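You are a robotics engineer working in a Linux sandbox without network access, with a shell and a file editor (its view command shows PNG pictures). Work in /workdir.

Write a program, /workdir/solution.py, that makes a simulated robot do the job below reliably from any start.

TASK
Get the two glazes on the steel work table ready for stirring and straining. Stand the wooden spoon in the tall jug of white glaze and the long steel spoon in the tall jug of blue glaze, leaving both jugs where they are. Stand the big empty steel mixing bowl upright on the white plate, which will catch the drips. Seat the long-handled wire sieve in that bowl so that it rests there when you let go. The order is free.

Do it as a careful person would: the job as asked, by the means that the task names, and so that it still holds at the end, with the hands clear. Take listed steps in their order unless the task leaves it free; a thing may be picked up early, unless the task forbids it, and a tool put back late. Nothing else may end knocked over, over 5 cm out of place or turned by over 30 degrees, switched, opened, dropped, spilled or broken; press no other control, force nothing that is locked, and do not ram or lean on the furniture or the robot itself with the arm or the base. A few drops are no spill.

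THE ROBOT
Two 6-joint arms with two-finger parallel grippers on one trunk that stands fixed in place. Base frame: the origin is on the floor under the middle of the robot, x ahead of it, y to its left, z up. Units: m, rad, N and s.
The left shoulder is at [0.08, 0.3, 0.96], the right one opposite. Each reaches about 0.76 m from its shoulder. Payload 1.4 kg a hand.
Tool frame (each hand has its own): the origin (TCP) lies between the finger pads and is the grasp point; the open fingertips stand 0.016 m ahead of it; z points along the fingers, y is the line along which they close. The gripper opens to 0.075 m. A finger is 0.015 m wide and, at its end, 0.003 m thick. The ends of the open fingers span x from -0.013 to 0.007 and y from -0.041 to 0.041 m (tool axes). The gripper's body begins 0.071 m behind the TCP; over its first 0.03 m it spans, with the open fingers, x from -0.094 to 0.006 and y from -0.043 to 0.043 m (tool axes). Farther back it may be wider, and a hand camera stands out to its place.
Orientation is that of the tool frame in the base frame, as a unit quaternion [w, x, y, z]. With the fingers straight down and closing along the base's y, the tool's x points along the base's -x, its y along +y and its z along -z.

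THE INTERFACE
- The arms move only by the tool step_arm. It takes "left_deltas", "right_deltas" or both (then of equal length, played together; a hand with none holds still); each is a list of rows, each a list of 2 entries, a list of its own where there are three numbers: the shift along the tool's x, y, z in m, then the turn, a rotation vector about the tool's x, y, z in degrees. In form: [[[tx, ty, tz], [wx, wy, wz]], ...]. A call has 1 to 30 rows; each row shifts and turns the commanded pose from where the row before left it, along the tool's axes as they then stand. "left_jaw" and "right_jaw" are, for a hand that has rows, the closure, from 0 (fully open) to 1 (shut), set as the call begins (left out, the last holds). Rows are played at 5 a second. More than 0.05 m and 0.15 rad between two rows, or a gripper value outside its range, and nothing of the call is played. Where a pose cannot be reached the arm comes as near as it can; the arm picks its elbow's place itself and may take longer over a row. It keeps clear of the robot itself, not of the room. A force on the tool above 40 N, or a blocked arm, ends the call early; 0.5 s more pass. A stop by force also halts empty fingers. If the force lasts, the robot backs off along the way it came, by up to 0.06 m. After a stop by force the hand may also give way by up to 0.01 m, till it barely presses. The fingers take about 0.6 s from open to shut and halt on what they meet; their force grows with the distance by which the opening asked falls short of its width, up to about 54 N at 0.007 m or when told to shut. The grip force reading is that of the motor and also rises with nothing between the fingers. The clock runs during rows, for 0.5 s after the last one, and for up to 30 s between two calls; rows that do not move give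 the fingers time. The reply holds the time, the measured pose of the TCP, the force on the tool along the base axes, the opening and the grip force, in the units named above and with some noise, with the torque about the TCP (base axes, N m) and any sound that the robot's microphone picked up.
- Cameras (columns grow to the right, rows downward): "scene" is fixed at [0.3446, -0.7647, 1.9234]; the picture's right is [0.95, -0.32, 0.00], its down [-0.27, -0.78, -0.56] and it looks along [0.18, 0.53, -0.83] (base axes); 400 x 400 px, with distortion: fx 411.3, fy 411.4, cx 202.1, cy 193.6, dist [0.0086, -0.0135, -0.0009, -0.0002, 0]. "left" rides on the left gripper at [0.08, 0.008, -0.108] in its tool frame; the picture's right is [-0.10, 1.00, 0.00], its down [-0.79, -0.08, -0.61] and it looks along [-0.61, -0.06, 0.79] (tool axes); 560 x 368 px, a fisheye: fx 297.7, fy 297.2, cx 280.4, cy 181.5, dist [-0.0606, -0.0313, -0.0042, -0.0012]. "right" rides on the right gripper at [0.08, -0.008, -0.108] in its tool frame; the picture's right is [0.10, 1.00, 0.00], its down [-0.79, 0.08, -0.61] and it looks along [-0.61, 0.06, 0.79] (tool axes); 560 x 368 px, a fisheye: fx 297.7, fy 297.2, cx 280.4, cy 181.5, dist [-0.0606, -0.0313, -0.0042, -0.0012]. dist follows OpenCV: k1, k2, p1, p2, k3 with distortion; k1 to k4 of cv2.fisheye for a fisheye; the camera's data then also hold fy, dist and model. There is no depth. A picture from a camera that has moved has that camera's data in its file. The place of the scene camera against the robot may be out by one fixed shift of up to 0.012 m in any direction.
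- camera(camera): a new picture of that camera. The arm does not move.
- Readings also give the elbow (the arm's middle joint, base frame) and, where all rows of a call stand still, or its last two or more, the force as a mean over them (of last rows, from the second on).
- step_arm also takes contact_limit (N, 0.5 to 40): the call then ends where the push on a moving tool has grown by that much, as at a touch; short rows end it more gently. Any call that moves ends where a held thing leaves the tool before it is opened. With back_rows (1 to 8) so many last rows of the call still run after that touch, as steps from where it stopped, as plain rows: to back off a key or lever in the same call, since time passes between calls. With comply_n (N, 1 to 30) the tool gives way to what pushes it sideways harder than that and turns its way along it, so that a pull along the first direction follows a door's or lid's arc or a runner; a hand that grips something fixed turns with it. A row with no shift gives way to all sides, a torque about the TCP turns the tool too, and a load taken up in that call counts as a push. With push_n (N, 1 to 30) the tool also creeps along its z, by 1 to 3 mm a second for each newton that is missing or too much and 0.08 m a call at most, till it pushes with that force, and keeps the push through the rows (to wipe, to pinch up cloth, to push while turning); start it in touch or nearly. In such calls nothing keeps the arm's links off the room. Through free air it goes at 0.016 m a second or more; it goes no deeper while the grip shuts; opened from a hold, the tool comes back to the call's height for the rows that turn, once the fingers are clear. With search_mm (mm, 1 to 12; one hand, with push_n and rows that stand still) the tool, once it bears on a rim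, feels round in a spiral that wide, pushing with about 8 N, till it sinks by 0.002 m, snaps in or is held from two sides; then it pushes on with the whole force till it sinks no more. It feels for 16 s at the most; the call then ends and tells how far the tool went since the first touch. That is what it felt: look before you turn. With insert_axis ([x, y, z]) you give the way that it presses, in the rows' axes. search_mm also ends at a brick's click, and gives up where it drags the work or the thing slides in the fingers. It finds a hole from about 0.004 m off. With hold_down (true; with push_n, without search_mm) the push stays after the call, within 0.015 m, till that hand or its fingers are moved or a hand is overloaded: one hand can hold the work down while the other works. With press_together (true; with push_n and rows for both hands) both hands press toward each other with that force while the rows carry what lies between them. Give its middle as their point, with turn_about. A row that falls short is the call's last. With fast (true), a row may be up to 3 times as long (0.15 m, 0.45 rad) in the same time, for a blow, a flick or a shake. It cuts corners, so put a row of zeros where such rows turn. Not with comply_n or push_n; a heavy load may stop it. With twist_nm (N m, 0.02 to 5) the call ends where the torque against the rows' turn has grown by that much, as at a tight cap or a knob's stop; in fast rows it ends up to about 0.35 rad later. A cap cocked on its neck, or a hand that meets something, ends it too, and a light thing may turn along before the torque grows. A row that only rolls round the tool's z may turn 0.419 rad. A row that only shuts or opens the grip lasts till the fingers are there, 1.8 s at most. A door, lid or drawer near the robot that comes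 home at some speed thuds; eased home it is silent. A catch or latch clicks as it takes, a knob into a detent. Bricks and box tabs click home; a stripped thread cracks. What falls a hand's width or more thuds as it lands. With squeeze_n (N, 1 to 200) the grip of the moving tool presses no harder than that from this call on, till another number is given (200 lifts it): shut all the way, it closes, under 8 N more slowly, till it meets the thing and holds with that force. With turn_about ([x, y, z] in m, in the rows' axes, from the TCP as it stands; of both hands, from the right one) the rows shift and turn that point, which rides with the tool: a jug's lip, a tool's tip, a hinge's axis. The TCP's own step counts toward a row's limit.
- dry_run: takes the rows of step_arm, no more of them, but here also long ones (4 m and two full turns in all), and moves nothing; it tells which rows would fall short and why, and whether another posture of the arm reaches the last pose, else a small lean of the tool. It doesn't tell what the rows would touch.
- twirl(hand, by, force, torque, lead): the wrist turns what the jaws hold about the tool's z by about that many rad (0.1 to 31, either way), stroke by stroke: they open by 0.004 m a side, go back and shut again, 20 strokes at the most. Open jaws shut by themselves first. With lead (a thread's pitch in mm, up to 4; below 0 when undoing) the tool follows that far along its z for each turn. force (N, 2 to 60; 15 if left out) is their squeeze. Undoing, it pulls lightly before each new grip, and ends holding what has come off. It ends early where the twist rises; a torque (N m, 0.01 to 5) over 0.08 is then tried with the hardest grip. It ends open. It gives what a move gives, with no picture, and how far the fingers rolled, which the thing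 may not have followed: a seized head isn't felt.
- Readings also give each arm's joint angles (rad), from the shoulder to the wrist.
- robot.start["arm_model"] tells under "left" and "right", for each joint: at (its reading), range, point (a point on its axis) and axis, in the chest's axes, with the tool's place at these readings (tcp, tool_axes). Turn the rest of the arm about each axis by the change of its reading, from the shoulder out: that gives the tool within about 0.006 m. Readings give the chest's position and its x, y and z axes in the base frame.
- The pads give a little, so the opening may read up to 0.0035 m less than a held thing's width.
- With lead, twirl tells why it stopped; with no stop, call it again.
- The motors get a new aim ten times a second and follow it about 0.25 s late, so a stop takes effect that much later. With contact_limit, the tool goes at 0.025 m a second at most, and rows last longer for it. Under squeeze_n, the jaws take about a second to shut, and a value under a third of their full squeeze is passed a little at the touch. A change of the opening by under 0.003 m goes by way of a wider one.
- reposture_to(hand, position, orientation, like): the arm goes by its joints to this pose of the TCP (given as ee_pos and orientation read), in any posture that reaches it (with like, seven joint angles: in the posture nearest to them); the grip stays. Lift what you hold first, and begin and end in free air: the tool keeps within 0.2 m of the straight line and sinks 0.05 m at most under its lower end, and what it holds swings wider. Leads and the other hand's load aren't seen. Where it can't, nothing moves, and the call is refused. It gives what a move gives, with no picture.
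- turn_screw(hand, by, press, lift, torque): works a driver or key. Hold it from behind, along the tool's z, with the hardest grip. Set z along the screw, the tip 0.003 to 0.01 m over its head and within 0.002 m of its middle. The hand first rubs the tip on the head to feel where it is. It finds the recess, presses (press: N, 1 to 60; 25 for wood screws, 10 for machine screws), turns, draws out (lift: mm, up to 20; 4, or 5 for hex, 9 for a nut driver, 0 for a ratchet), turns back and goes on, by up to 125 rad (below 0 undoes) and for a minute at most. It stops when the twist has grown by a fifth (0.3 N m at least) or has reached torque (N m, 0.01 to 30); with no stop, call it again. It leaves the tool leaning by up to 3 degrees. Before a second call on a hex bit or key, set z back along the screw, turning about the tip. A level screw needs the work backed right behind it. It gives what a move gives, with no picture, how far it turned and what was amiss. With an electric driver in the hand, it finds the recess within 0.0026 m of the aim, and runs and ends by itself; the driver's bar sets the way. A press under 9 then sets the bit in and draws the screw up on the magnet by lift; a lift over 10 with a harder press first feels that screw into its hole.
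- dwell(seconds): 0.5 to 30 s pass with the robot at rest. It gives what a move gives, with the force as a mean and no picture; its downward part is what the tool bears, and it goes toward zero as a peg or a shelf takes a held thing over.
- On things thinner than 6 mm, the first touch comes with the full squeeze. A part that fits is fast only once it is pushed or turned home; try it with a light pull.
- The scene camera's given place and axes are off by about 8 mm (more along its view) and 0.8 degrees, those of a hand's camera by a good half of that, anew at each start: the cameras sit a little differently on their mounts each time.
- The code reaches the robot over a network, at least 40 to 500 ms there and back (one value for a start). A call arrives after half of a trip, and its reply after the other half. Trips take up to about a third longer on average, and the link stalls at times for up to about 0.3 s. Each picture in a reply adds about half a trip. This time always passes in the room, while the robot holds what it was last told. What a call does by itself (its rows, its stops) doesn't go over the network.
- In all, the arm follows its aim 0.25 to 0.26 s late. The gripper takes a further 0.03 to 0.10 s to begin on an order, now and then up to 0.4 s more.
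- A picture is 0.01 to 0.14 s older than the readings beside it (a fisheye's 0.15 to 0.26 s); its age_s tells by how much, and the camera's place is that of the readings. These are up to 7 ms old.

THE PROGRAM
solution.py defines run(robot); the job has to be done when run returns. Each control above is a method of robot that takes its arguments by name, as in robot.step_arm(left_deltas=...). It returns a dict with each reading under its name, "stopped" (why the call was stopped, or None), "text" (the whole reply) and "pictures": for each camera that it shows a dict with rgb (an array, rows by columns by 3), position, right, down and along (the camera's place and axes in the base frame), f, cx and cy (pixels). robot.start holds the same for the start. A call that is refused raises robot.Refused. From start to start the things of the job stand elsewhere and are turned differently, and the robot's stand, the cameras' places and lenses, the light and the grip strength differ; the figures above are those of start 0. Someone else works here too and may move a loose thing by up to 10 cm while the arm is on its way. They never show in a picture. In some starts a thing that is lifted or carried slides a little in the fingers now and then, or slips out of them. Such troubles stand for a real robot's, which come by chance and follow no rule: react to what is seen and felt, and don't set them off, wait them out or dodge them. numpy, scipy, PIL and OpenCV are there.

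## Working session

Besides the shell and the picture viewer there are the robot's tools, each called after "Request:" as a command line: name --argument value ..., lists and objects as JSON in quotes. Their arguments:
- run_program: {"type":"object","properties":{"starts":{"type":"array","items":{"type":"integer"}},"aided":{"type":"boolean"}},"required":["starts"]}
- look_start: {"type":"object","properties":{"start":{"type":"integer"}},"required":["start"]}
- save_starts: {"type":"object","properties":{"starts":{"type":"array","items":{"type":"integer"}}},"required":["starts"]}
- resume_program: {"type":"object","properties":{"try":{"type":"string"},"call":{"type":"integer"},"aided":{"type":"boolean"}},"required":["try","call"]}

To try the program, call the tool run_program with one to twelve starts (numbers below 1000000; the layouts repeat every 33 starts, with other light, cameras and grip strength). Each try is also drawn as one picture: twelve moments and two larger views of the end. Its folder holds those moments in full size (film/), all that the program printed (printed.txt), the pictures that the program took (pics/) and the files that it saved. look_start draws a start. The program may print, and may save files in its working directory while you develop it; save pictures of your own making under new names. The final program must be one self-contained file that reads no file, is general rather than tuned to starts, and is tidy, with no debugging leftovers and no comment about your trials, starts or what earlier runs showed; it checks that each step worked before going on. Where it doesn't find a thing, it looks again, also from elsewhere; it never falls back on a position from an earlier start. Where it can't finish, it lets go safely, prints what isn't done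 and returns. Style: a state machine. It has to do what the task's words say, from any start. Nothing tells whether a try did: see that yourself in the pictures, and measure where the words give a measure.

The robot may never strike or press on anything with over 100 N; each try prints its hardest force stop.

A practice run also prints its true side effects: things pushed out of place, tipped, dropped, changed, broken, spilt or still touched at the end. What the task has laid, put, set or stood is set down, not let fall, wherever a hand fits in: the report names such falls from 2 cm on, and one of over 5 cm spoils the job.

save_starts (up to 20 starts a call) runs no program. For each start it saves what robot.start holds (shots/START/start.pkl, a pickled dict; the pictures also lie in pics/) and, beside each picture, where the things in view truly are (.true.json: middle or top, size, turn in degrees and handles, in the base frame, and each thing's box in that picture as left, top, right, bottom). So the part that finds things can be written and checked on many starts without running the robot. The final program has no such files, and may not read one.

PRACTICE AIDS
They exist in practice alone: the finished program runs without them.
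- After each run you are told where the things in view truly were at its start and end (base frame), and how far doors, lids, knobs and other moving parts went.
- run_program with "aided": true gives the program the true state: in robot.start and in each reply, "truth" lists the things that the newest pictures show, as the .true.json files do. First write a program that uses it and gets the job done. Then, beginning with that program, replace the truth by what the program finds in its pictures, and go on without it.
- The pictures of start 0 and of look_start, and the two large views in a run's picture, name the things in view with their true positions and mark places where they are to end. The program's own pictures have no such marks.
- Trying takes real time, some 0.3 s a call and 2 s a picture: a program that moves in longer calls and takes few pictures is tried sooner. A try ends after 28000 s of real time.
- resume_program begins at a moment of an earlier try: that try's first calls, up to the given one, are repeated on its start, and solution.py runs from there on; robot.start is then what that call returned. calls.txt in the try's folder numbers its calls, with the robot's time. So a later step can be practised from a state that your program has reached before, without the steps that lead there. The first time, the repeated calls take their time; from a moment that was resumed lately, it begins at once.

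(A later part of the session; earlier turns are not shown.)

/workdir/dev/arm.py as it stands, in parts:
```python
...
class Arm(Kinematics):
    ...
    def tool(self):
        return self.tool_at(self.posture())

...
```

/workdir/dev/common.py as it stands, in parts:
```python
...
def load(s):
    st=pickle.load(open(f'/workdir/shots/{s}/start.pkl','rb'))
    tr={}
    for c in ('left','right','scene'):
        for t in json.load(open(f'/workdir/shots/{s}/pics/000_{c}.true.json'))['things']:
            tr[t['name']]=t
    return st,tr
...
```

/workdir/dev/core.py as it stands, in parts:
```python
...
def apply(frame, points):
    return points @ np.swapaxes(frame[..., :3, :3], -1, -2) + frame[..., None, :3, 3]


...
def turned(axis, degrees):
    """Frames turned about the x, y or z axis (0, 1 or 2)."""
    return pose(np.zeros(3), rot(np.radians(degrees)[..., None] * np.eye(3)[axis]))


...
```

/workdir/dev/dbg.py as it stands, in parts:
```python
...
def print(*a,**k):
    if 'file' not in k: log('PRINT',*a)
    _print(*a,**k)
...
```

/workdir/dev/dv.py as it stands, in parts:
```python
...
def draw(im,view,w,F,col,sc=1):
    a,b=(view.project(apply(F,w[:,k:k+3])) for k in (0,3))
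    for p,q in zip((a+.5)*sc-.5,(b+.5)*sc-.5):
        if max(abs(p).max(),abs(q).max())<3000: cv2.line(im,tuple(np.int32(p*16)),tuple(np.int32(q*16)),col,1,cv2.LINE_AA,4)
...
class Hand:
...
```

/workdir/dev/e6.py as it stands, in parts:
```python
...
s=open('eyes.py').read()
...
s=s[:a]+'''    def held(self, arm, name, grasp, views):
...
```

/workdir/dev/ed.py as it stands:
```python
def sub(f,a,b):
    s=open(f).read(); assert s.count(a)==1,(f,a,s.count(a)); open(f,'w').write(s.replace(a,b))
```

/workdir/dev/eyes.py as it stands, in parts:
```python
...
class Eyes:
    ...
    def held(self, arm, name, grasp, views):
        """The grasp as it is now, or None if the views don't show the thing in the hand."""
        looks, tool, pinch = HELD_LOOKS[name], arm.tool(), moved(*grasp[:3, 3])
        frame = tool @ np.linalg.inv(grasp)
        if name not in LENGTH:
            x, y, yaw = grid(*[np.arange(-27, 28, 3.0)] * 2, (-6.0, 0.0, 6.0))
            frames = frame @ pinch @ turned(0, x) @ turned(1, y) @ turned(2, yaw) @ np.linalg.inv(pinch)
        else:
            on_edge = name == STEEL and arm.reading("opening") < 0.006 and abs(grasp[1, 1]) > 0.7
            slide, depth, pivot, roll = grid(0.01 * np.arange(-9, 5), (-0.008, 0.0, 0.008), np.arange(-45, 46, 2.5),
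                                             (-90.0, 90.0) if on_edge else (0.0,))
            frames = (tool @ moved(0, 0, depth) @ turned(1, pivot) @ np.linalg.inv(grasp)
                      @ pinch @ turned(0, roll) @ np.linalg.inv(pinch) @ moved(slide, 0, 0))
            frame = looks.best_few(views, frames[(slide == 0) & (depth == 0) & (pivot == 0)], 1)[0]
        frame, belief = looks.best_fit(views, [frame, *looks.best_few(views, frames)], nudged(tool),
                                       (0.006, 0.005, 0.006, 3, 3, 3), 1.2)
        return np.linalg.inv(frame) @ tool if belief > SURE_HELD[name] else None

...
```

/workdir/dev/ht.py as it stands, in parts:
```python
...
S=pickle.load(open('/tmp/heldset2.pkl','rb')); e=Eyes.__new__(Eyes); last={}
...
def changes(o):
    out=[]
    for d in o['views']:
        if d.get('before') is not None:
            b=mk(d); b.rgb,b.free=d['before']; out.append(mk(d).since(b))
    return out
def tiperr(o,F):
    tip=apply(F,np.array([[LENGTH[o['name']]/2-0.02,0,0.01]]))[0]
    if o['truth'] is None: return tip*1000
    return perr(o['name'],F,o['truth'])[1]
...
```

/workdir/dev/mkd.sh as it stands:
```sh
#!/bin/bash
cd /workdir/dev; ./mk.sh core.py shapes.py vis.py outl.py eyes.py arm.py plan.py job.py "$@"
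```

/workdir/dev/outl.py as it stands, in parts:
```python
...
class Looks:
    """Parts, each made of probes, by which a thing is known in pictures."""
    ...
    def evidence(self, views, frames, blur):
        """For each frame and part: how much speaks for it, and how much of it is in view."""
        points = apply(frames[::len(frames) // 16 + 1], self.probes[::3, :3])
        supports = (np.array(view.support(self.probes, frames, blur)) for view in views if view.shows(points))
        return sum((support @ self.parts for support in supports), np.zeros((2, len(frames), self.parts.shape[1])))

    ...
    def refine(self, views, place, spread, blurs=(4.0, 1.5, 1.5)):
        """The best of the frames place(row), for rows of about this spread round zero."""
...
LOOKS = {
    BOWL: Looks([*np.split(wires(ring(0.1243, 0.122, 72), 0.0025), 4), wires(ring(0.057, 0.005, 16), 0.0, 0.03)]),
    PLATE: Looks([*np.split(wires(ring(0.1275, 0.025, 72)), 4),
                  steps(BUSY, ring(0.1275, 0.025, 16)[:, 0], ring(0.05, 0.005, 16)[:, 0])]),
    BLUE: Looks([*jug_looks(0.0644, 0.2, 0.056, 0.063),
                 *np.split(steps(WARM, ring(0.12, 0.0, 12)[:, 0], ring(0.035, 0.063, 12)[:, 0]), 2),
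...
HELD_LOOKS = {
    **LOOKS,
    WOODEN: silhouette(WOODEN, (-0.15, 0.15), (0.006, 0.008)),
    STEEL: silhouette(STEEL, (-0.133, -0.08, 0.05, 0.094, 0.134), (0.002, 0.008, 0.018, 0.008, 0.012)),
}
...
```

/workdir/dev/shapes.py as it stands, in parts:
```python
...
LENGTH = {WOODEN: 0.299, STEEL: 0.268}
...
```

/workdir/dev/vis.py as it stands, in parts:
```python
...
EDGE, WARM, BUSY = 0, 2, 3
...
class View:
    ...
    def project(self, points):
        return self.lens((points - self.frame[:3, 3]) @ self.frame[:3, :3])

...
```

```bash
cd /workdir/dev && cat ht3.py ht4.py; cat outl.py; cat vis.py
```

```text
from ht import *
part=int(sys.argv[1]); R=[]
for i,o in list(enumerate(S))[part::2]:
    vs=changes(o)
    if len(vs)<2: continue
    h=Hand(o['hand']); row=[i,o['name'][0],o['truth'] is None]
    for views,g in ((vs,o['grasp']),(vs[:1],o['grasp']),(vs[1:],o['grasp']),(vs,o['grasp']@turned(1,75.)),(vs,o['grasp']@turned(1,-75.))):
        e.held(h,o['name'],g,views); F,b=last['r']; row.append((b,tiperr(o,F)))
    R.append(row)
pickle.dump(R,open(f'/tmp/ht{part}.pkl','wb'))
from dv import *
R=sorted(pickle.load(open('/tmp/ht0.pkl','rb'))+pickle.load(open('/tmp/ht1.pkl','rb')),key=lambda r:r[0]); N=np.linalg.norm
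for n in 'ws':
  for k,t in enumerate(('both','scene','left','wrong+','wrong-')):
    Q=[r[3+k] for r in R if r[1]==n and not r[2]]
    print(n,t,len(Q),'xy',np.percentile([N(q[1][:2]) for q in Q],(50,90,100)).round(),'z',np.percentile([abs(q[1][2]) for q in Q],(50,90,100)).round(),'belief',np.percentile([q[0] for q in Q],(0,10,50,90,100)).round(2))
for r in R:
    if r[2]: print(r[0],[('%.2f'%b,t.round().tolist()) for b,t in r[3:6]])


# How the things look


def wires(segments, radius=0.0, gap=0.012):
    """Probes (end, end, radius, cue) for edges along these segments, or on both sides of a wire of this radius."""
    pieces = np.vstack([chain(np.linspace(a, b, int(np.linalg.norm(b - a) / gap) + 2)) for a, b in segments])
    return np.column_stack([pieces.reshape(-1, 6), np.tile([radius, EDGE], (len(pieces), 1))])


def steps(cue, more, less):
    """Probes for pairs of points, of which the first shows more of the cue."""
    return np.column_stack([more, less, np.tile([0.0, cue], (len(more), 1))])


def oval(centre, length, width, height):
    return ring(1.0, 0.0, 20)[[*range(9), *range(11, 20)]] * [length, width, 0] + [centre, 0, height]


def mirrored(points):
    return np.vstack([chain(points), chain(points) * [1, -1, 1]])


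def spoon_looks(cue, edges, end, centre, length, width):
    axis = np.linspace((end + 0.006, 0, 0.005), (centre - length - 0.02, 0, 0.012), 14)
    head = oval(centre, 0.62 * length, 0.62 * width, 0.012)[:, 0]
    round_head = oval(centre, length + 0.018, width + 0.018, 0.005)[:, 0]
    return [edges, wires(oval(centre, length, width, 0.012), 0.0, 0.02), steps(cue, head, round_head),
            steps(cue, axis, axis + [0, 0.025, 0]), steps(cue, axis, axis - [0, 0.025, 0]),
            steps(cue, axis[[0, 0, 1, 1]], axis[[0, 1, 0, 1]] - [0.035, 0, 0])]


def sieve_looks():
    handle = mirrored([(0.085, 0.019, 0), (0.116, 0.0095, 0), (0.221, 0.012, 0), (0.229, 0.0085, 0), (0.232, 0, 0)])
    ear = mirrored([(-0.086, 0.014, 0), (-0.103, 0.012, 0), (-0.11, 0, 0)])
    parts = [*np.split(wires(ring(0.085, 0.0), 0.002), 2), np.vstack([wires(handle, 0.0018), wires(ear, 0.0015, 0.02)])]
    for part in parts:
        part[:, [2, 5]] = 0.079 - 0.1 * part[:, [0, 3]]
    return parts


def jug_looks(radius, height, surface, level):
    return [*np.split(wires(ring(radius, height), 0.001), 2), *np.split(wires(ring(surface, level, 32), 0.0, 0.02), 2)]


class Looks:
    """Parts, each made of probes, by which a thing is known in pictures."""

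    def __init__(self, parts):
        self.probes = np.vstack(parts)
        self.parts = np.repeat(np.eye(len(parts)), [len(part) for part in parts], 0)

    def evidence(self, views, frames, blur):
        """For each frame and part: how much speaks for it, and how much of it is in view."""
        points = apply(frames[::len(frames) // 16 + 1], self.probes[::3, :3])
        supports = (np.array(view.support(self.probes, frames, blur)) for view in views if view.shows(points))
        return sum((support @ self.parts for support in supports), np.zeros((2, len(frames), self.parts.shape[1])))

    def match(self, views, frames, blur):
        agree, seen = self.evidence(views, frames, blur).sum(-1)
        return agree / (seen + 0.3 * len(self.probes))

    def belief(self, views, frames):
        """High only where all the parts show: about 0.5 and more for the thing itself."""
        agree, seen = self.evidence(views, frames, 1.5)
        return np.exp(np.log(np.maximum(agree / (seen + 0.6 * self.parts.sum(0)), 0) + 0.03).mean(-1))

    def plausibility(self, views, frame):
        """Like the belief, but parts that are out of view don't count against the frame."""
        agree, seen = self.evidence(views, frame[None], 1.5)[:, 0]
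        weight = seen / (seen + 0.3 * self.parts.sum(0))
        return np.exp(weight @ np.log(np.maximum(agree / (seen + 1e-3), 0) + 0.03) / max(weight.sum(), 2.0))

    def refine(self, views, place, spread, blurs=(4.0, 1.5, 1.5)):
        """The best of the frames place(row), for rows of about this spread round zero."""
        row, spread = np.zeros(len(spread)), np.array(spread, float)
        views = [view for view in views if view.shows(apply(place(row[None]), self.probes[:, :3])) > 0.05]
        for step, blur in enumerate(blurs if views else ()):
            row = maximise(lambda rows: self.match(views, place(rows), blur) - 0.01 * ((rows / spread) ** 2).sum(1),
                           row, spread / 2.5 ** step, 3, 12 * len(spread) + 18)
        return place(row[None])[0]

    def best_fit(self, views, frames, vary, spread, favour=1.0):
        """Refines each of the frames. Returns the best one and the belief in it; the first counts favour times."""
        frames = np.array([self.refine(views, vary(frame), spread) for frame in frames])
        beliefs = self.belief(views, frames)
        best = 0 if favour * beliefs[0] >= beliefs.max() else beliefs.argmax()
        return frames[best], beliefs[best]

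    def best_few(self, views, frames, count=3):
        """The frames that match best, no two of them much alike."""
        scores, points, few = self.match(views, frames, 2.5), apply(frames, self.probes[::5, :3]), []
        for _ in range(count):
            few.append(scores.argmax())
            scores[np.linalg.norm(points - points[few[-1]], axis=-1).max(1) < 0.02] = -np.inf
        return frames[few]

    def likely_places(self, views, yaws, count, allowed):
        """Frames on the table where the upper probes agree best with the views."""
        top = self.probes[self.probes[:, 2] > self.probes[:, 2].max() - 0.04]
        field = np.sum([view.from_above(round(top[:, 2].mean(), 2)) for view in views], 0)
        seen = field[..., 4:]
        field = np.dstack([field[..., :2] / np.sqrt(2 * seen + 2), field[..., 2:4] / (seen + 1e-3)])
        cells, cue, scores = CELLS[::2, ::2], np.int32(top[:, 7]), []
        for yaw in yaws:
            a, b = (apply(turned(2, yaw), ends) / 0.004 + 60 for ends in (top[:, :3], top[:, 3:6]))
            across = 2 * bearing(b - a)
            side = np.cross(unit(b - a), UP) * top[:, 6:7] / 0.004
            kernel = np.zeros((121, 121, 4), np.float32)
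            edges = [((a + b) / 2 + sign * side, channel, 0.5 * (cue == EDGE) * wave(across))
                     for sign in (1, -1) for channel, wave in enumerate((np.cos, np.sin))]
            for place, channel, weight in edges + [(a, cue, 1.0 * (cue != EDGE)), (b, cue, -1.0 * (cue != EDGE))]:
                np.add.at(kernel, (np.int32(place[:, 1] + 0.5), np.int32(place[:, 0] + 0.5), channel), weight)
            scores.append(sum(cv2.filter2D(field[..., i], -1, kernel[..., i]) for i in {0, 1, *cue}))
        scores, places = np.where(allowed(cells) & (seen[..., 0] > 0.5), scores, -np.inf), []
        for _ in range(count):
            turn, row, column = np.unravel_index(scores.argmax(), scores.shape)
            places.append(pose(cells[row, column], np.eye(3)) @ turned(2, yaws[turn]))
            alike = np.cos(np.radians(np.subtract(yaws, yaws[turn]))) > 0.9
            scores[alike, max(row - 10, 0):row + 11, max(column - 10, 0):column + 11] = -np.inf
        return places


def on_table(frame):
    """Shifts (m) and turns (degrees) a frame on the table's top."""
    return lambda rows: moved(rows[:, 0], rows[:, 1], 0) @ frame @ turned(2, rows[:, 2])


def nudged(pivot):
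    """Shifts (m) and turns (degrees) a frame along and about the pivot's axes."""
    back = np.linalg.inv(pivot)
    return lambda frame: lambda rows: pivot @ pose(rows[:, :3], rot(np.radians(rows[:, 3:]))) @ back @ frame


WOODEN_HANDLE = [(-0.148, 0, 0.006), (0.064, 0, 0.008)]
STEEL_HANDLE = [(-0.133, 0.002, 0.002), (-0.127, 0.008, 0.002), (-0.08, 0.008, 0.008), (0.05, 0.004, 0.018)]
LOOKS = {
    BOWL: Looks([*np.split(wires(ring(0.1243, 0.122, 72), 0.0025), 4), wires(ring(0.057, 0.005, 16), 0.0, 0.03)]),
    PLATE: Looks([*np.split(wires(ring(0.1275, 0.025, 72)), 4),
                  steps(BUSY, ring(0.1275, 0.025, 16)[:, 0], ring(0.05, 0.005, 16)[:, 0])]),
    BLUE: Looks([*jug_looks(0.0644, 0.2, 0.056, 0.063),
                 *np.split(steps(WARM, ring(0.12, 0.0, 12)[:, 0], ring(0.035, 0.063, 12)[:, 0]), 2),
                 steps(WARM, ring(0.12, 0.0, 12)[:, 0], ring(0.035, 0.19, 12)[:, 0])]),
    WHITE: Looks(jug_looks(0.067, 0.204, 0.0615, 0.04)),
    SIEVE: Looks(sieve_looks()),
    WOODEN: Looks(spoon_looks(WARM, wires(chain(WOODEN_HANDLE), 0.0055, 0.008), -0.149, 0.107, 0.044, 0.024)),
    STEEL: Looks(spoon_looks(BUSY, wires(mirrored(STEEL_HANDLE)), -0.134, 0.094, 0.04, 0.028)),
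}
RIM_LOOKS = Looks(np.array_split(np.vstack(sieve_looks()[:2]), 4))
JUG_HANDLE = Looks([wires(chain([(-0.095, 0, 0.06), (-0.095, 0, 0.165)]), 0.006),
                    wires(chain([(-0.07, 0, 0.187), (-0.093, 0, 0.187)]), 0.002, 0.005),
                    wires(mirrored([(0.08, 0, 0.201), (0.056, 0.034, 0.201)]), 0.001, 0.005)])
BOTTLE_LOOKS = Looks([*np.split(wires(ring(0.014, 0.116, 16)), 2), wires(chain([(0, 0, 0.01), (0, 0, 0.08)]), 0.021),
                      wires(chain([(0, 0, 0.1), (0, 0, 0.116)]), 0.014, 0.005)])


def overhangs(name, frame):
    """Whether this is the sieve, rolled to the table's edge with its handle hanging down."""
    return name == SIEVE and frame[2, 2] < 0.8


def handle_parts(name, count):
    """The edges of a spoon's handle in so many lengths, from its end."""
    probes = LOOKS[name].probes[LOOKS[name].parts[:, 0] > 0]
    return np.array_split(probes[np.argsort(probes[:, 0])], count)


def silhouette(name, xs, zs):
    """Handle, head and tip of a spoon with the profile xs, zs, as they show from any side in a view of changes."""

    def stretch(first, last, count, offsets):
        x = np.linspace(first, last, count)
        inside = np.column_stack([x, 0 * x, np.interp(x, xs, zs)])
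        return np.vstack([steps(WARM, inside, inside + offset) for offset in offsets])

    tip, sides = LENGTH[name] / 2, np.array([(0, 1, 0), (0, -1, 0), (0, 0, 1), (0, 0, -1)])
    return Looks([stretch(0.005 - tip, tip - 0.09, 12, 0.02 * sides),
                  stretch(tip - 0.07, tip - 0.02, 5, [0, 0.04, 0.025] * sides),
                  stretch(tip - 0.02, tip - 0.008, 3, [(0.026, 0, 0), (0.034, 0, 0)] * 2)])


HELD_LOOKS = {
    **LOOKS,
    WOODEN: silhouette(WOODEN, (-0.15, 0.15), (0.006, 0.008)),
    STEEL: silhouette(STEEL, (-0.133, -0.08, 0.05, 0.094, 0.134), (0.002, 0.008, 0.018, 0.008, 0.012)),
}
NECK = np.array([(0.068, -0.008, 0.008), (0.068, 0.008, 0.008), (0.062, 0, 0.01), (0.072, 0, 0.006)] * 2)
STANDING_LOOKS = {
    WOODEN: Looks(handle_parts(WOODEN, 4)[:3]),
    STEEL: Looks([handle_parts(STEEL, 4)[0], np.vstack(handle_parts(STEEL, 4)[1:3]),
                  steps(BUSY, NECK, NECK + np.repeat([0.03 * UP, -0.03 * UP], 4, 0))]),
}


# Pictures


def hand_parts(opening):
    """Corners of the convex parts of the gripper, in the tool frame."""
    half = opening / 2
    finger = np.vstack([box_corners((-0.006, 0.007), (half, half + 0.003), (0.016,)),
                        box_corners((-0.060, 0.007), (half, half + 0.024), (-0.055,)),
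                        box_corners((-0.094, 0.007), (half, half + 0.024), (-0.075,))])
    return [finger, finger * [1, -1, 1], box_corners((-0.094, 0.006), (-0.043, 0.043), (-0.105, -0.068))]


EDGE, WARM, BUSY = 0, 2, 3


def cue_field(rgb, free):
    """Per pixel: the edge's direction (as a doubled angle), warmth of colour, fine detail, and whether it counts."""
    smooth = cv2.GaussianBlur(rgb.astype(np.float32), (0, 0), 0.9)
    sharp = smooth - cv2.GaussianBlur(smooth, (0, 0), 5.0)
    gx, gy = (cv2.Sobel(sharp, cv2.CV_32F, *d, scale=1 / 8) for d in ((1, 0), (0, 1)))
    xx, yy, xy = (gx * gx).mean(2), (gy * gy).mean(2), (gx * gy).mean(2)
    contrast = cv2.GaussianBlur(xx + yy, (0, 0), 2.5) + 2.0
    light = np.log(smooth + 20)
    detail = light.mean(2) - cv2.GaussianBlur(light.mean(2), (0, 0), 2.0)
    detail = np.sqrt(cv2.GaussianBlur(detail * detail, (0, 0), 1.5))
    return np.dstack([(yy - xx) / contrast, -2 * xy / contrast, 2.5 * (light[..., 0] - light[..., 2]),
                      2.5 * detail / (detail + 0.04), np.ones_like(xx)]) * free[..., None]


CELLS = np.dstack([*np.meshgrid(np.arange(0.2, 0.95, 0.002), np.arange(-0.9, 0.9, 0.002)), np.full((900, 375), TABLE)])


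def camera_pose(picture):
    axes = np.column_stack([picture["right"], picture["down"], picture["along"]])
    return pose(picture["position"], rot(rotvec(axes)))


class View:
    """One picture, with the lens and the camera's pose."""

    def __init__(self, picture):
        self.rgb, self.frame = np.asarray(picture["rgb"]), camera_pose(picture)
        self.focal = np.array([picture["f"], picture.get("fy", picture["f"])])
        self.centre = np.array([picture["cx"], picture["cy"]])
        self.dist = np.array(picture.get("dist", np.zeros(5)), float)
        self.fisheye = picture.get("model") == "fisheye"
        self.free = np.zeros(self.rgb.shape[:2], np.uint8)
        self.free[3:-3, 3:-3] = 1
        if self.fisheye:
            rows, columns = np.indices(self.free.shape)
            self.free[np.hypot(columns - self.centre[0], rows - self.centre[1]) > 0.92 * self.focal[0]] = 0
        self.fields = {}

    def lens(self, local):
        x, y, z, k = local[..., 0], local[..., 1], local[..., 2], self.dist
        if self.fisheye:
            radius = np.hypot(x, y) + 1e-9
            angle = np.arctan2(radius, z)
            scale = angle * self.squeeze(angle) / radius
            flat = np.stack([x * scale, y * scale], -1)
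        else:
            x, y = x / np.maximum(z, 1e-3), y / np.maximum(z, 1e-3)
            r2 = np.minimum(x * x + y * y, 1.5)
            scale = 1 + r2 * (k[0] + r2 * (k[1] + r2 * k[4]))
            flat = np.stack([x * scale + 2 * k[2] * x * y + k[3] * (r2 + 2 * x * x),
                             y * scale + 2 * k[3] * x * y + k[2] * (r2 + 2 * y * y)], -1)
        return flat * self.focal + self.centre

    def squeeze(self, angle):
        a2, k = np.minimum(angle, 1.15) ** 2, self.dist
        return 1 + a2 * (k[0] + a2 * (k[1] + a2 * (k[2] + a2 * k[3])))

    def project(self, points):
        return self.lens((points - self.frame[:3, 3]) @ self.frame[:3, :3])

    def rays(self, pixels):
        """Unit rays of a fisheye's pixels, in the camera's axes."""
        flat = (np.asarray(pixels, float) - self.centre) / self.focal
        radius = np.linalg.norm(flat, axis=-1, keepdims=True) + 1e-9
        angle = radius
        for _ in range(15):
            angle = radius / self.squeeze(angle)
        return np.concatenate([flat * np.sin(angle) / radius, np.cos(angle)], -1)

    def without(self, parts, margin=2):
        """The view less what these convex parts hide."""
        hidden, view = np.zeros_like(self.free), copy.copy(self)
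        for corners in parts:
            if (corners.mean(0) - self.frame[:3, 3]) @ self.frame[:3, 2] > 0:
                if len(corners) < 30:
                    corners = np.reshape([corners[:, None] * t + corners * (1 - t) for t in (0.25, 0.5)], (-1, 3))
                cv2.fillConvexPoly(hidden, cv2.convexHull(np.int32(np.clip(self.project(corners), -3000, 3000))), 1)
        view.free, view.fields = self.free & ~cv2.dilate(hidden, np.ones((2 * margin + 1,) * 2, np.uint8)), {}
        return view

    def since(self, earlier):
        """A view that is black, but red where this one differs from an earlier one from the same place."""
        now, then = (cv2.GaussianBlur(view.rgb.astype(np.float32), (0, 0), 0.8) + 40 for view in (self, earlier))
        ratio, view = np.log(now / then), copy.copy(self)
        change = abs(ratio - np.median(ratio, (0, 1))).max(2)
        view.rgb = np.clip(change - 2 * np.median(change), 0, 0.2)[..., None] * [200, 0, 0]
        view.free, view.fields = self.free & earlier.free, {}
        return view

    def shows(self, points):
        """The share of these points that is in view."""
        return self.sample(self.free, self.project(points)).mean()

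    def sample(self, image, pixels):
        flat = np.clip(pixels, -50, 3000).astype(np.float32).reshape(-1, pixels.shape[-2], 2)
        return cv2.remap(image, flat, None, cv2.INTER_LINEAR).reshape(*pixels.shape[:-1], -1)

    def support(self, probes, frames, blur):
        """For each frame and probe: how well the picture bears the probe out, and how far it is in view."""
        if blur not in self.fields:
            self.fields[blur] = cv2.GaussianBlur(cue_field(self.rgb, self.free), (0, 0), blur)
        local, cue = np.linalg.inv(self.frame) @ frames, probes[:, 7]
        first, last = apply(local, probes[:, :3]), apply(local, probes[:, 3:6])
        a, b = self.lens(first), self.lens(last)
        dx, dy = np.moveaxis(unit(b - a), -1, 0)
        radius = 2 * self.focal[0] * probes[:, 6] / np.linalg.norm(first + last, axis=-1)
        side = np.stack([-dy, dx], -1) * radius[..., None]
        edge = (cue == EDGE)[:, None]
        one = self.sample(self.fields[blur], np.where(edge, (a + b) / 2 + side, a))
        two = self.sample(self.fields[blur], np.where(edge, (a + b) / 2 - side, b))
        both, step = (one + two) / 2, one * two[..., 4:] - two * one[..., 4:]
        weight = np.minimum(np.linalg.norm(b - a, axis=-1) / 3, 1)
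        along = both[..., 0] * (dx * dx - dy * dy) + both[..., 1] * 2 * dx * dy
        agree = np.select([cue == EDGE, cue == WARM], [along, np.tanh(step[..., WARM])], step[..., BUSY])
        return agree * weight, np.where(cue == EDGE, both[..., 4], one[..., 4] * two[..., 4]) * weight

    def from_above(self, height):
        """The cues over the table's top, as if all in the picture lay at this height."""
        if ("above", height) not in self.fields:
            pixels = self.project(CELLS + height * UP)
            free = self.sample(self.free, pixels)[..., 0] & (np.linalg.norm(np.gradient(pixels, axis=0), axis=-1) > 0.4)
            field = cue_field(self.sample(cv2.GaussianBlur(self.rgb, (0, 0), 0.6), pixels), free)
            self.fields["above", height] = cv2.GaussianBlur(field, (0, 0), 1.8)[::2, ::2].copy()
        return self.fields["above", height]


def feature_matches(views):
    """Rays to the same features in pairs of views: (view a, view b, ray a, ray b)."""
    sift, found = cv2.SIFT_create(contrastThreshold=0.015), []
    for view in views:
        points, codes = sift.detectAndCompute(cv2.cvtColor(view.rgb, cv2.COLOR_RGB2GRAY), view.free)
        found.append((view.rays([p.pt for p in points]), np.sqrt(codes / codes.sum(1, keepdims=True))))
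    out = []
    for a, b in itertools.combinations(range(len(views)), 2):
        (rays_a, codes_a), (rays_b, codes_b) = found[a], found[b]
        gap = 1 - codes_a @ codes_b.T
        best, two = gap.argmin(1), np.partition(gap, 1, axis=1)
        good = (two[:, 0] < 0.64 * two[:, 1]) & (gap.argmin(0)[best] == np.arange(len(best)))
        out += [(a, b, rays_a[i], rays_b[best[i]]) for i in np.flatnonzero(good)]
    return [np.array(column) for column in zip(*out)]


def epipolar_errors(frames, matches):
    """By what angle the two rays of each match miss one another."""
    a, b, rays_a, rays_b = matches
    rays_a = np.einsum("nij,nj->ni", frames[a, :3, :3], rays_a)
    rays_b = np.einsum("nij,nj->ni", frames[b, :3, :3], rays_b)
    base = unit(frames[b, :3, 3] - frames[a, :3, 3])
    across_a, across_b = np.cross(base, rays_a), np.cross(base, rays_b)
    return dot(across_a, rays_b) / np.sqrt(dot(across_a, across_a) + dot(across_b, across_b) + 1e-4)


def robust_fit(errors, start, spread, scales):
    """Gauss-Newton with a prior round zero and outliers weighted down."""
    x = np.array(start, float)
    for scale in np.repeat(scales, 3):
        now = errors(x)
        weight = 1 / (1 + (now / scale) ** 2) / scale
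        slope = np.array([(errors(x + 1e-3 * step) - now) / 1e-3 for step in np.diag(spread)]).T * weight[:, None]
        x -= spread * np.linalg.solve(slope.T @ slope + np.eye(len(x)), slope.T @ (now * weight) + x / spread)
    return x
```

```bash
cd /workdir/dev && cat ht.py; python3 - <<'E'
import pickle,numpy as np
R=sorted(pickle.load(open('/tmp/ht0.pkl','rb'))+pickle.load(open('/tmp/ht1.pkl','rb')),key=lambda r:r[0])
for r in R:
    if not r[2] and (abs(r[3][1][2])>13 or np.linalg.norm(r[3][1][:2])>20): print(r[0],r[1],[('%.2f'%b,t.round().tolist()) for b,t in r[3:6]])
print(len(R))
E
```

```text
from dv import *
import sys
S=pickle.load(open('/tmp/heldset2.pkl','rb')); e=Eyes.__new__(Eyes); last={}
_b=Looks.best_fit
def bf(s,*a,**k): r=_b(s,*a,**k); last['r']=r; return r
Looks.best_fit=bf
def mk(d):
    v=View.__new__(View); v.__dict__.update(d); v.fields={}; return v
def changes(o):
    out=[]
    for d in o['views']:
        if d.get('before') is not None:
            b=mk(d); b.rgb,b.free=d['before']; out.append(mk(d).since(b))
    return out
def tiperr(o,F):
    tip=apply(F,np.array([[LENGTH[o['name']]/2-0.02,0,0.01]]))[0]
    if o['truth'] is None: return tip*1000
    return perr(o['name'],F,o['truth'])[1]
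if __name__=='__main__':
  part=int(sys.argv[1]); R=[]
  for i,o in list(enumerate(S))[part::2]:
    h=Hand(o['hand']); e.held(h,o['name'],o['grasp'],[mk(d) for d in o['views']]); F0,b0=last['r']
    vs=changes(o); e.held_spoon(h,o['name'],o['grasp'],vs); F,b=last['r']
    d=np.linalg.inv(h.tool())@F@o['grasp']
    R.append((i,o['name'][0],len(vs),o['hand'][2],b0,tiperr(o,F0),b,tiperr(o,F),d,o['truth'] is None,F))
  pickle.dump(R,open(f'/tmp/ht{part}.pkl','wb'))
36 s [('0.37', [31.0, 8.0, -69.0]), ('0.37', [16.0, -10.0, -33.0]), ('0.30', [-5.0, -19.0, 6.0])]
43 s [('0.64', [-1.0, -16.0, 13.0]), ('0.49', [2.0, -16.0, 14.0]), ('0.53', [-2.0, -14.0, 13.0])]
57 s [('0.51', [12.0, 20.0, -9.0]), ('0.45', [9.0, 20.0, -18.0]), ('0.43', [13.0, 19.0, -6.0])]
58 s [('0.54', [4.0, 22.0, -7.0]), ('0.45', [3.0, 20.0, -10.0]), ('0.49', [-2.0, 33.0, -5.0])]
61 s [('0.48', [-7.0, -27.0, 8.0]), ('0.43', [-1.0, 8.0, -16.0]), ('0.32', [-9.0, -26.0, 7.0])]
45
```

```bash
cd /workdir/dev && export OMP_NUM_THREADS=1 && python3 - <<'E'
from ed import sub
sub('eyes.py','''                                       (0.006, 0.005, 0.006, 3, 3, 3), 1.2)''','''                                       (0.006, 0.005, 0.006, 3, 3, 3), 1.03 if name in LENGTH else 1.2)''')
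E
./mkd.sh >/dev/null; cat dv.py | head -20; (python3 ht3.py 0 & python3 ht3.py 1; wait; python3 ht4.py); python3 - <<'E'
import pickle,numpy as np
R=sorted(pickle.load(open('/tmp/ht0.pkl','rb'))+pickle.load(open('/tmp/ht1.pkl','rb')),key=lambda r:r[0])
for r in R:
    if not r[2] and (abs(r[3][1][2])>13 or np.linalg.norm(r[3][1][:2])>20): print(r[0],r[1],[('%.2f'%b,t.round().tolist()) for b,t in r[3:6]])
print(len(R))
E
```

```text
from common import *
import time
for f in ('core','shapes','vis','outl','eyes','arm','plan','job','aid'): exec(compile(open(f'/workdir/dev/{f}.py').read(),f+'.py','exec'))
np.set_printoptions(precision=2,suppress=True,linewidth=200)
class Fake:
    def __init__(s,st): s.start=st
def pics(run,cam):
    d=glob.glob(f'/workdir/runs/{run}')[0]; out=[]
    for f in sorted(glob.glob(d+f'/pics/*_{cam}.png')):
        p=json.load(open(f[:-4]+'.json')); p['rgb']=np.ascontiguousarray(rd(f)); p['file']=f; out.append(p)
    return out
def draw(im,view,w,F,col,sc=1):
    a,b=(view.project(apply(F,w[:,k:k+3])) for k in (0,3))
    for p,q in zip((a+.5)*sc-.5,(b+.5)*sc-.5):
        if max(abs(p).max(),abs(q).max())<3000: cv2.line(im,tuple(np.int32(p*16)),tuple(np.int32(q*16)),col,1,cv2.LINE_AA,4)
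SURV=(0,1,7,11,27,32,3,5,13,14,19,22,29,36)
def survey(s):
    st,tr=load(s); A={h:Arm(Fake(st),h) for h in ('right','left')}; V={}
    cf=f'/tmp/cal{s}.pkl'; C=pickle.load(open(cf,'rb')) if os.path.exists(cf) else {}
    run=[r for r in (f'008_start{s}',f'012_start{s}') if os.path.exists('/workdir/runs/'+r)][0]
w both 12 xy [ 9. 14. 16.] z [5. 7. 7.] belief [0.51 0.57 0.65 0.69 0.69]
w scene 12 xy [10. 17. 40.] z [ 9. 33. 56.] belief [0.27 0.42 0.52 0.55 0.62]
w left 12 xy [12. 20. 22.] z [ 6. 11. 54.] belief [0.34 0.48 0.55 0.6  0.6 ]
w wrong+ 12 xy [ 97. 165. 282.] z [184. 313. 383.] belief [0.04 0.05 0.08 0.34 0.48]
w wrong- 12 xy [402. 442. 468.] z [ 86. 119. 138.] belief [0.06 0.11 0.19 0.3  0.4 ]
s both 29 xy [11. 18. 32.] z [ 6. 11. 69.] belief [0.37 0.41 0.51 0.57 0.64]
s scene 29 xy [16. 31. 53.] z [15. 31. 69.] belief [0.15 0.34 0.44 0.49 0.58]
s left 29 xy [11. 20. 32.] z [ 5. 12. 14.] belief [0.28 0.32 0.41 0.48 0.53]
s wrong+ 29 xy [ 43.  97. 121.] z [153. 355. 416.] belief [0.04 0.05 0.06 0.15 0.23]
s wrong- 29 xy [151. 277. 416.] z [ 59.  95. 125.] belief [0.08 0.1  0.13 0.19 0.25]
62 [('0.42', [489.0, -36.0, 1246.0]), ('0.37', [488.0, -34.0, 1245.0]), ('0.31', [492.0, -43.0, 1246.0])]
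63 [('0.54', [377.0, -117.0, 1228.0]), ('0.47', [377.0, -110.0, 1223.0]), ('0.16', [365.0, -115.0, 1253.0])]
64 [('0.55', [374.0, -115.0, 1239.0]), ('0.48', [376.0, -119.0, 1242.0]), ('0.17', [363.0, -117.0, 1267.0])]
65 [('0.47', [538.0, -39.0, 1248.0]), ('0.46', [546.0, -25.0, 1238.0]), ('0.34', [537.0, -41.0, 1249.0])]
36 s [('0.37', [31.0, 8.0, -69.0]), ('0.40', [29.0, 7.0, -69.0]), ('0.30', [-5.0, -19.0, 6.0])]
43 s [('0.64', [-1.0, -16.0, 13.0]), ('0.49', [2.0, -16.0, 14.0]), ('0.53', [-2.0, -14.0, 13.0])]
58 s [('0.54', [4.0, 22.0, -7.0]), ('0.45', [3.0, 20.0, -10.0]), ('0.50', [-7.0, 31.0, -3.0])]
61 s [('0.48', [-7.0, -27.0, 8.0]), ('0.45', [-4.0, -18.0, 3.0]), ('0.32', [-9.0, -26.0, 7.0])]
45
```

```bash
cd /workdir/dev && export OMP_NUM_THREADS=1 && cat > ht5.py <<'E'
from ht import *
i=int(sys.argv[1]); o=S[i]; print({k:v for k,v in o.items() if k not in('views','truth','grasp','hand')})
vs=changes(o); h=Hand(o['hand']); e.held(h,o['name'],o['grasp'],vs); F,b=last['r']
F0=h.tool()@np.linalg.inv(o['grasp']); L=HELD_LOOKS[o['name']]
print('fit',b,tiperr(o,F),'old',tiperr(o,F0)); print(np.linalg.inv(F0)@F)
print(o['truth'] if not isinstance(o['truth'],np.ndarray) else np.linalg.inv(F0)@o['truth'])
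rows=[]
for d,v in zip([d for d in o['views'] if d.get('before') is not None],vs):
    ims=[]
    c=v.project(apply(F0,np.zeros((1,3))))[0].astype(int); x0,y0=max(c[0]-75,0),max(c[1]-75,0)
    for k,im in enumerate((d['rgb'],np.uint8(np.clip(v.rgb*6,0,255)))):
        sc=4; im=cv2.resize(np.ascontiguousarray(im),None,fx=sc,fy=sc,interpolation=cv2.INTER_CUBIC)
        if k:
            draw(im,v,LOOKS[o['name']].probes[LOOKS[o['name']].probes[:,7]==EDGE],F,(0,255,0),sc)
            draw(im,v,LOOKS[o['name']].probes[LOOKS[o['name']].probes[:,7]==EDGE],F0,(0,128,255),sc)
        cr=np.zeros((600,600,3),np.uint8); q=im[y0*sc:y0*sc+600,x0*sc:x0*sc+600]; cr[:q.shape[0],:q.shape[1]]=q; ims.append(cr)
    rows.append(np.hstack(ims))
cv2.imwrite('/tmp/c.png',np.vstack(rows)[...,::-1])
E
python3 ht5.py 36
```

```text
{'run': '032_start319', 'n': 239, 'name': 'steel spoon'}
fit 0.37122730550371563 [ 30.55   7.81 -68.75] old [ 18.28   5.32 -23.81]
[[ 1.   -0.01 -0.06  0.04]
 [ 0.01  1.   -0.01  0.01]
 [ 0.06  0.01  1.    0.01]
 [ 0.    0.    0.    1.  ]]
{'name': 'serving spoon', 'centre': [0.435, -0.06, 1.326], 'size': [0.268, 0.057, 0.021], 'yaw': 32.0, 'tilt': 125, 'foot_top_z': [1.208, 1.443], 'handles': [[0.417, -0.071, 1.356]], 'n': 239}
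```

View /tmp/c.png

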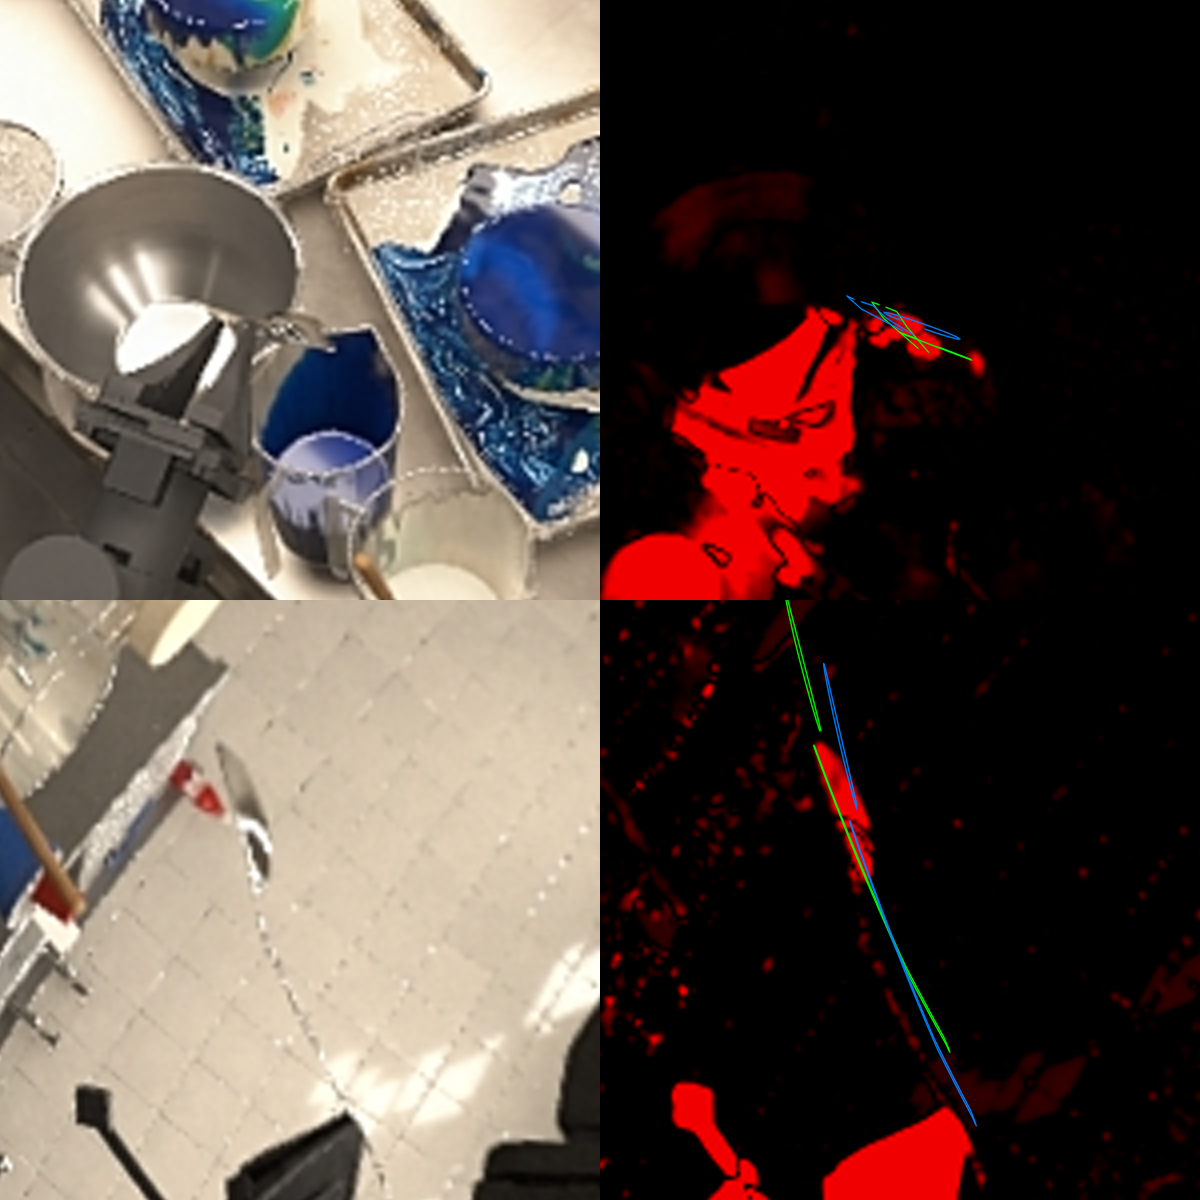

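```bash
cd /workdir/dev && export OMP_NUM_THREADS=1 && cat > ht6.py <<'E'
from ht import *
part=int(sys.argv[1]); R=[]
cand={}
def bf2(s,views,frames,vary,spread,favour=1.0):
    fr=np.array([s.refine(views,vary(f),spread) for f in frames]); cand['f']=fr
    cand['ev']=np.array([s.evidence([v],fr,1.5) for v in views]); cand['n']=s.parts.sum(0)
    return fr[0],1.0
Looks.best_fit=bf2
_f=Looks.best_few
Looks.best_few=lambda s,v,f,count=6:_f(s,v,f,count)
for i,o in list(enumerate(S))[part::2]:
    vs=changes(o)
    if len(vs)<2: continue
    h=Hand(o['hand']); row=[i,o['name'][0],o['truth'] is None]
    for g in (o['grasp'],o['grasp']@turned(1,75.),o['grasp']@turned(1,-75.)):
        e.held(h,o['name'],g,vs); row.append((cand['ev'],cand['n'],np.array([tiperr(o,F) for F in cand['f']])))
    R.append(row)
pickle.dump(R,open(f'/tmp/hu{part}.pkl','wb'))
E
time (python3 ht6.py 0 & python3 ht6.py 1; wait)
cat > ht7.py <<'E'
import pickle,numpy as np
np.set_printoptions(precision=2,suppress=True,linewidth=200)
R=sorted(pickle.load(open('/tmp/hu0.pkl','rb'))+pickle.load(open('/tmp/hu1.pkl','rb')),key=lambda r:r[0]); N=np.linalg.norm
def bel(ev,n,fl=0.03): return np.exp(np.log(np.maximum(ev[0]/(ev[1]+0.6*n),0)+fl).mean(-1))
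rules={'pooled':lambda ev,n:bel(ev.sum(0),n),
 'meanview':lambda ev,n:np.mean([bel(e,n) for e in ev],0),
 'geoview':lambda ev,n:np.sqrt(np.prod([bel(e,n) for e in ev],0)),
 'geoview.1':lambda ev,n:np.sqrt(np.prod([bel(e,n,0.1) for e in ev],0))}
for k,f in rules.items():
  for cnt in (4,7):
    for n in 'ws':
        Q=[];W=[]
        for r in R:
            if r[1]!=n or r[2]: continue
            ev,m,t=r[3]; b=f(ev,m)[:cnt].copy(); b0=b.copy(); b[0]*=1.03; j=b.argmax(); Q.append((b0[j],N(t[j][:2]),abs(t[j][2])))
            for ev,m,t in r[4:6]: W.append(f(ev,m)[:cnt].max())
        Q=np.array(Q); print(k,cnt,n,'xy',np.percentile(Q[:,1],(50,90,100)).round(),'z',np.percentile(Q[:,2],(50,90,100)).round(),'bel',np.percentile(Q[:,0],(0,10,50)),'wrong',np.sort(W)[-4:])
    for r in R:
        if r[2]: ev,m,t=r[3]; b=f(ev,m)[:cnt]; print('   ',r[0],'%.2f'%b.max(),t[b.argmax()].round(),end='')
    print()
for r in R:
    if r[0] in (36,):
        ev,m,t=r[3]; print(t.round()); print((ev[:,0]/(ev[:,1]+0.6*m)).transpose(1,0,2).reshape(7,-1))
E
python3 ht7.py
```

```text
pooled 4 w xy [ 9. 14. 16.] z [5. 7. 7.] bel [0.51 0.57 0.65] wrong [0.31 0.34 0.4  0.48]
pooled 4 s xy [11. 18. 32.] z [ 6. 11. 69.] bel [0.37 0.41 0.51] wrong [0.2  0.21 0.23 0.25]
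    62 0.42 [ 489.  -36. 1246.]    63 0.54 [ 377. -117. 1228.]    64 0.55 [ 374. -115. 1239.]    65 0.47 [ 538.  -39. 1248.]
pooled 7 w xy [ 9. 14. 16.] z [5. 7. 7.] bel [0.51 0.57 0.65] wrong [0.31 0.34 0.4  0.48]
pooled 7 s xy [11. 17. 28.] z [ 4. 10. 13.] bel [0.37 0.41 0.51] wrong [0.21 0.21 0.23 0.25]
    62 0.42 [ 489.  -36. 1246.]    63 0.54 [ 377. -117. 1228.]    64 0.55 [ 374. -115. 1239.]    65 0.47 [ 538.  -39. 1248.]
meanview 4 w xy [ 9. 14. 16.] z [5. 7. 7.] bel [0.39 0.39 0.5 ] wrong [0.23 0.24 0.26 0.38]
meanview 4 s xy [11. 18. 32.] z [ 6. 11. 69.] bel [0.27 0.3  0.38] wrong [0.15 0.16 0.16 0.2 ]
    62 0.33 [ 489.  -36. 1246.]    63 0.31 [ 377. -117. 1228.]    64 0.32 [ 374. -115. 1239.]    65 0.37 [ 538.  -39. 1248.]
meanview 7 w xy [ 9. 14. 16.] z [5. 7. 7.] bel [0.39 0.39 0.5 ] wrong [0.24 0.25 0.27 0.38]
meanview 7 s xy [11. 18. 28.] z [ 6. 11. 14.] bel [0.28 0.3  0.39] wrong [0.16 0.16 0.17 0.2 ]
    62 0.33 [ 489.  -36. 1246.]    63 0.31 [ 377. -117. 1228.]    64 0.32 [ 374. -115. 1239.]    65 0.37 [ 538.  -39. 1248.]
geoview 4 w xy [ 9. 14. 16.] z [5. 7. 7.] bel [0.36 0.36 0.49] wrong [0.13 0.16 0.25 0.38]
geoview 4 s xy [10. 18. 32.] z [ 6. 11. 69.] bel [0.24 0.29 0.37] wrong [0.13 0.14 0.15 0.16]
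    62 0.33 [ 489.  -36. 1246.]    63 0.26 [ 377. -117. 1228.]    64 0.28 [ 374. -115. 1239.]    65 0.37 [ 538.  -39. 1248.]
geoview 7 w xy [ 9. 14. 16.] z [5. 7. 7.] bel [0.36 0.36 0.49] wrong [0.16 0.25 0.27 0.38]
geoview 7 s xy [11. 21. 28.] z [ 6. 11. 14.] bel [0.25 0.29 0.38] wrong [0.13 0.14 0.15 0.16]
    62 0.33 [ 489.  -36. 1246.]    63 0.26 [ 377. -117. 1228.]    64 0.28 [ 374. -115. 1239.]    65 0.37 [ 538.  -39. 1248.]
geoview.1 4 w xy [ 9. 14. 16.] z [5. 7. 7.] bel [0.45 0.46 0.57] wrong [0.23 0.27 0.35 0.45]
geoview.1 4 s xy [11. 18. 28.] z [ 6. 11. 13.] bel [0.35 0.38 0.46] wrong [0.23 0.24 0.24 0.25]
    62 0.41 [ 489.  -36. 1246.]    63 0.37 [ 377. -117. 1228.]    64 0.39 [ 374. -115. 1239.]    65 0.45 [ 538.  -39. 1248.]
geoview.1 7 w xy [ 9. 14. 16.] z [5. 7. 7.] bel [0.45 0.46 0.57] wrong [0.27 0.35 0.36 0.45]
geoview.1 7 s xy [11. 18. 28.] z [ 6. 11. 13.] bel [0.35 0.38 0.46] wrong [0.23 0.24 0.24 0.25]
    62 0.41 [ 489.  -36. 1246.]    63 0.37 [ 377. -117. 1228.]    64 0.39 [ 374. -115. 1239.]    65 0.45 [ 538.  -39. 1248.]
[[ 16. -11. -30.]
 [ -2. -22.   9.]
 [ -7. -23.  24.]
 [ 31.   8. -69.]
 [ -1. -28.  -0.]
 [  2. -23.  -6.]
 [ -5. -32.  14.]]
[[ 0.22  0.48  0.32  0.08  0.2  -0.01]
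 [-0.    0.51  0.42  0.07  0.4   0.6 ]
 [ 0.    0.52  0.46  0.07  0.28  0.6 ]
 [ 0.37  0.47  0.26  0.15  0.04  0.27]
 [ 0.11  0.51  0.44  0.01  0.41  0.6 ]
 [-0.02  0.51  0.46  0.08  0.39  0.51]
 [ 0.02  0.51  0.45  0.02  0.35  0.58]]
real	0m27.220s
user	0m49.869s
sys	0m1.488s
```

```bash
cd /workdir/dev && cat >> ht7.py <<'E'
print()
rules['pooled.1']=lambda ev,n:bel(ev.sum(0),n,0.1)
rules['pooled.2']=lambda ev,n:bel(ev.sum(0),n,0.2)
for k,f in rules.items():
    M=[]
    for r in R:
        if r[2]: continue
        ev,m,t=r[3]; b=f(ev,m); bad=(N(t[:,:2],axis=1)>35)|(abs(t[:,2])>35)
        if bad.any(): M.append((round(b[~bad].max()/b[bad].max(),2),r[0]))
    print(k,sorted(M)[:6],len(M))
E
python3 ht7.py | tail -6
```

```text
pooled [(np.float64(1.0), 36), (np.float64(1.02), 61), (np.float64(1.06), 11), (np.float64(1.23), 45), (np.float64(1.24), 42), (np.float64(1.28), 7)] 19
meanview [(np.float64(1.02), 11), (np.float64(1.03), 36), (np.float64(1.03), 61), (np.float64(1.24), 45), (np.float64(1.27), 42), (np.float64(1.29), 7)] 19
geoview [(np.float64(0.99), 11), (np.float64(1.03), 61), (np.float64(1.12), 36), (np.float64(1.25), 45), (np.float64(1.28), 7), (np.float64(1.29), 42)] 19
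geoview.1 [(np.float64(1.0), 11), (np.float64(1.02), 61), (np.float64(1.15), 36), (np.float64(1.2), 45), (np.float64(1.23), 7), (np.float64(1.23), 14)] 19
pooled.1 [(np.float64(1.02), 61), (np.float64(1.05), 11), (np.float64(1.05), 36), (np.float64(1.2), 45), (np.float64(1.22), 42), (np.float64(1.23), 7)] 19
pooled.2 [(np.float64(1.02), 61), (np.float64(1.04), 11), (np.float64(1.08), 36), (np.float64(1.16), 45), (np.float64(1.18), 42), (np.float64(1.19), 7)] 19
```

```bash
cd /workdir/dev && export OMP_NUM_THREADS=1 && sed -i 's/b\[0\]\*=1.03/b[0]*=FAV/; s/^import pickle,numpy as np/import pickle,numpy as np,sys\nFAV=float(sys.argv[1])/' ht7.py && for f in 1.0 1.1 1.2; do echo $f; python3 ht7.py $f | grep -A1 -E "^pooled 7 s"; python3 ht7.py $f | grep  -E "^pooled 7 w"; done
```

```text
1.0
pooled 7 s xy [10. 17. 28.] z [ 4. 10. 13.] bel [0.37 0.42 0.51] wrong [0.21 0.21 0.23 0.25]
    62 0.42 [ 489.  -36. 1246.]    63 0.54 [ 377. -117. 1228.]    64 0.55 [ 374. -115. 1239.]    65 0.47 [ 538.  -39. 1248.]
pooled 7 w xy [ 9. 14. 16.] z [4. 6. 7.] bel [0.51 0.58 0.65] wrong [0.31 0.34 0.4  0.48]
1.1
pooled 7 s xy [11. 23. 28.] z [ 7. 10. 13.] bel [0.37 0.41 0.51] wrong [0.21 0.21 0.23 0.25]
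    62 0.42 [ 489.  -36. 1246.]    63 0.54 [ 377. -117. 1228.]    64 0.55 [ 374. -115. 1239.]    65 0.47 [ 538.  -39. 1248.]
pooled 7 w xy [ 9. 12. 14.] z [5. 7. 7.] bel [0.51 0.57 0.64] wrong [0.31 0.34 0.4  0.48]
1.2
pooled 7 s xy [11. 23. 28.] z [ 6.  9. 13.] bel [0.34 0.41 0.51] wrong [0.21 0.21 0.23 0.25]
    62 0.42 [ 489.  -36. 1246.]    63 0.54 [ 377. -117. 1228.]    64 0.55 [ 374. -115. 1239.]    65 0.47 [ 538.  -39. 1248.]
pooled 7 w xy [ 9. 12. 14.] z [5. 7. 7.] bel [0.51 0.57 0.64] wrong [0.31 0.34 0.4  0.48]
```

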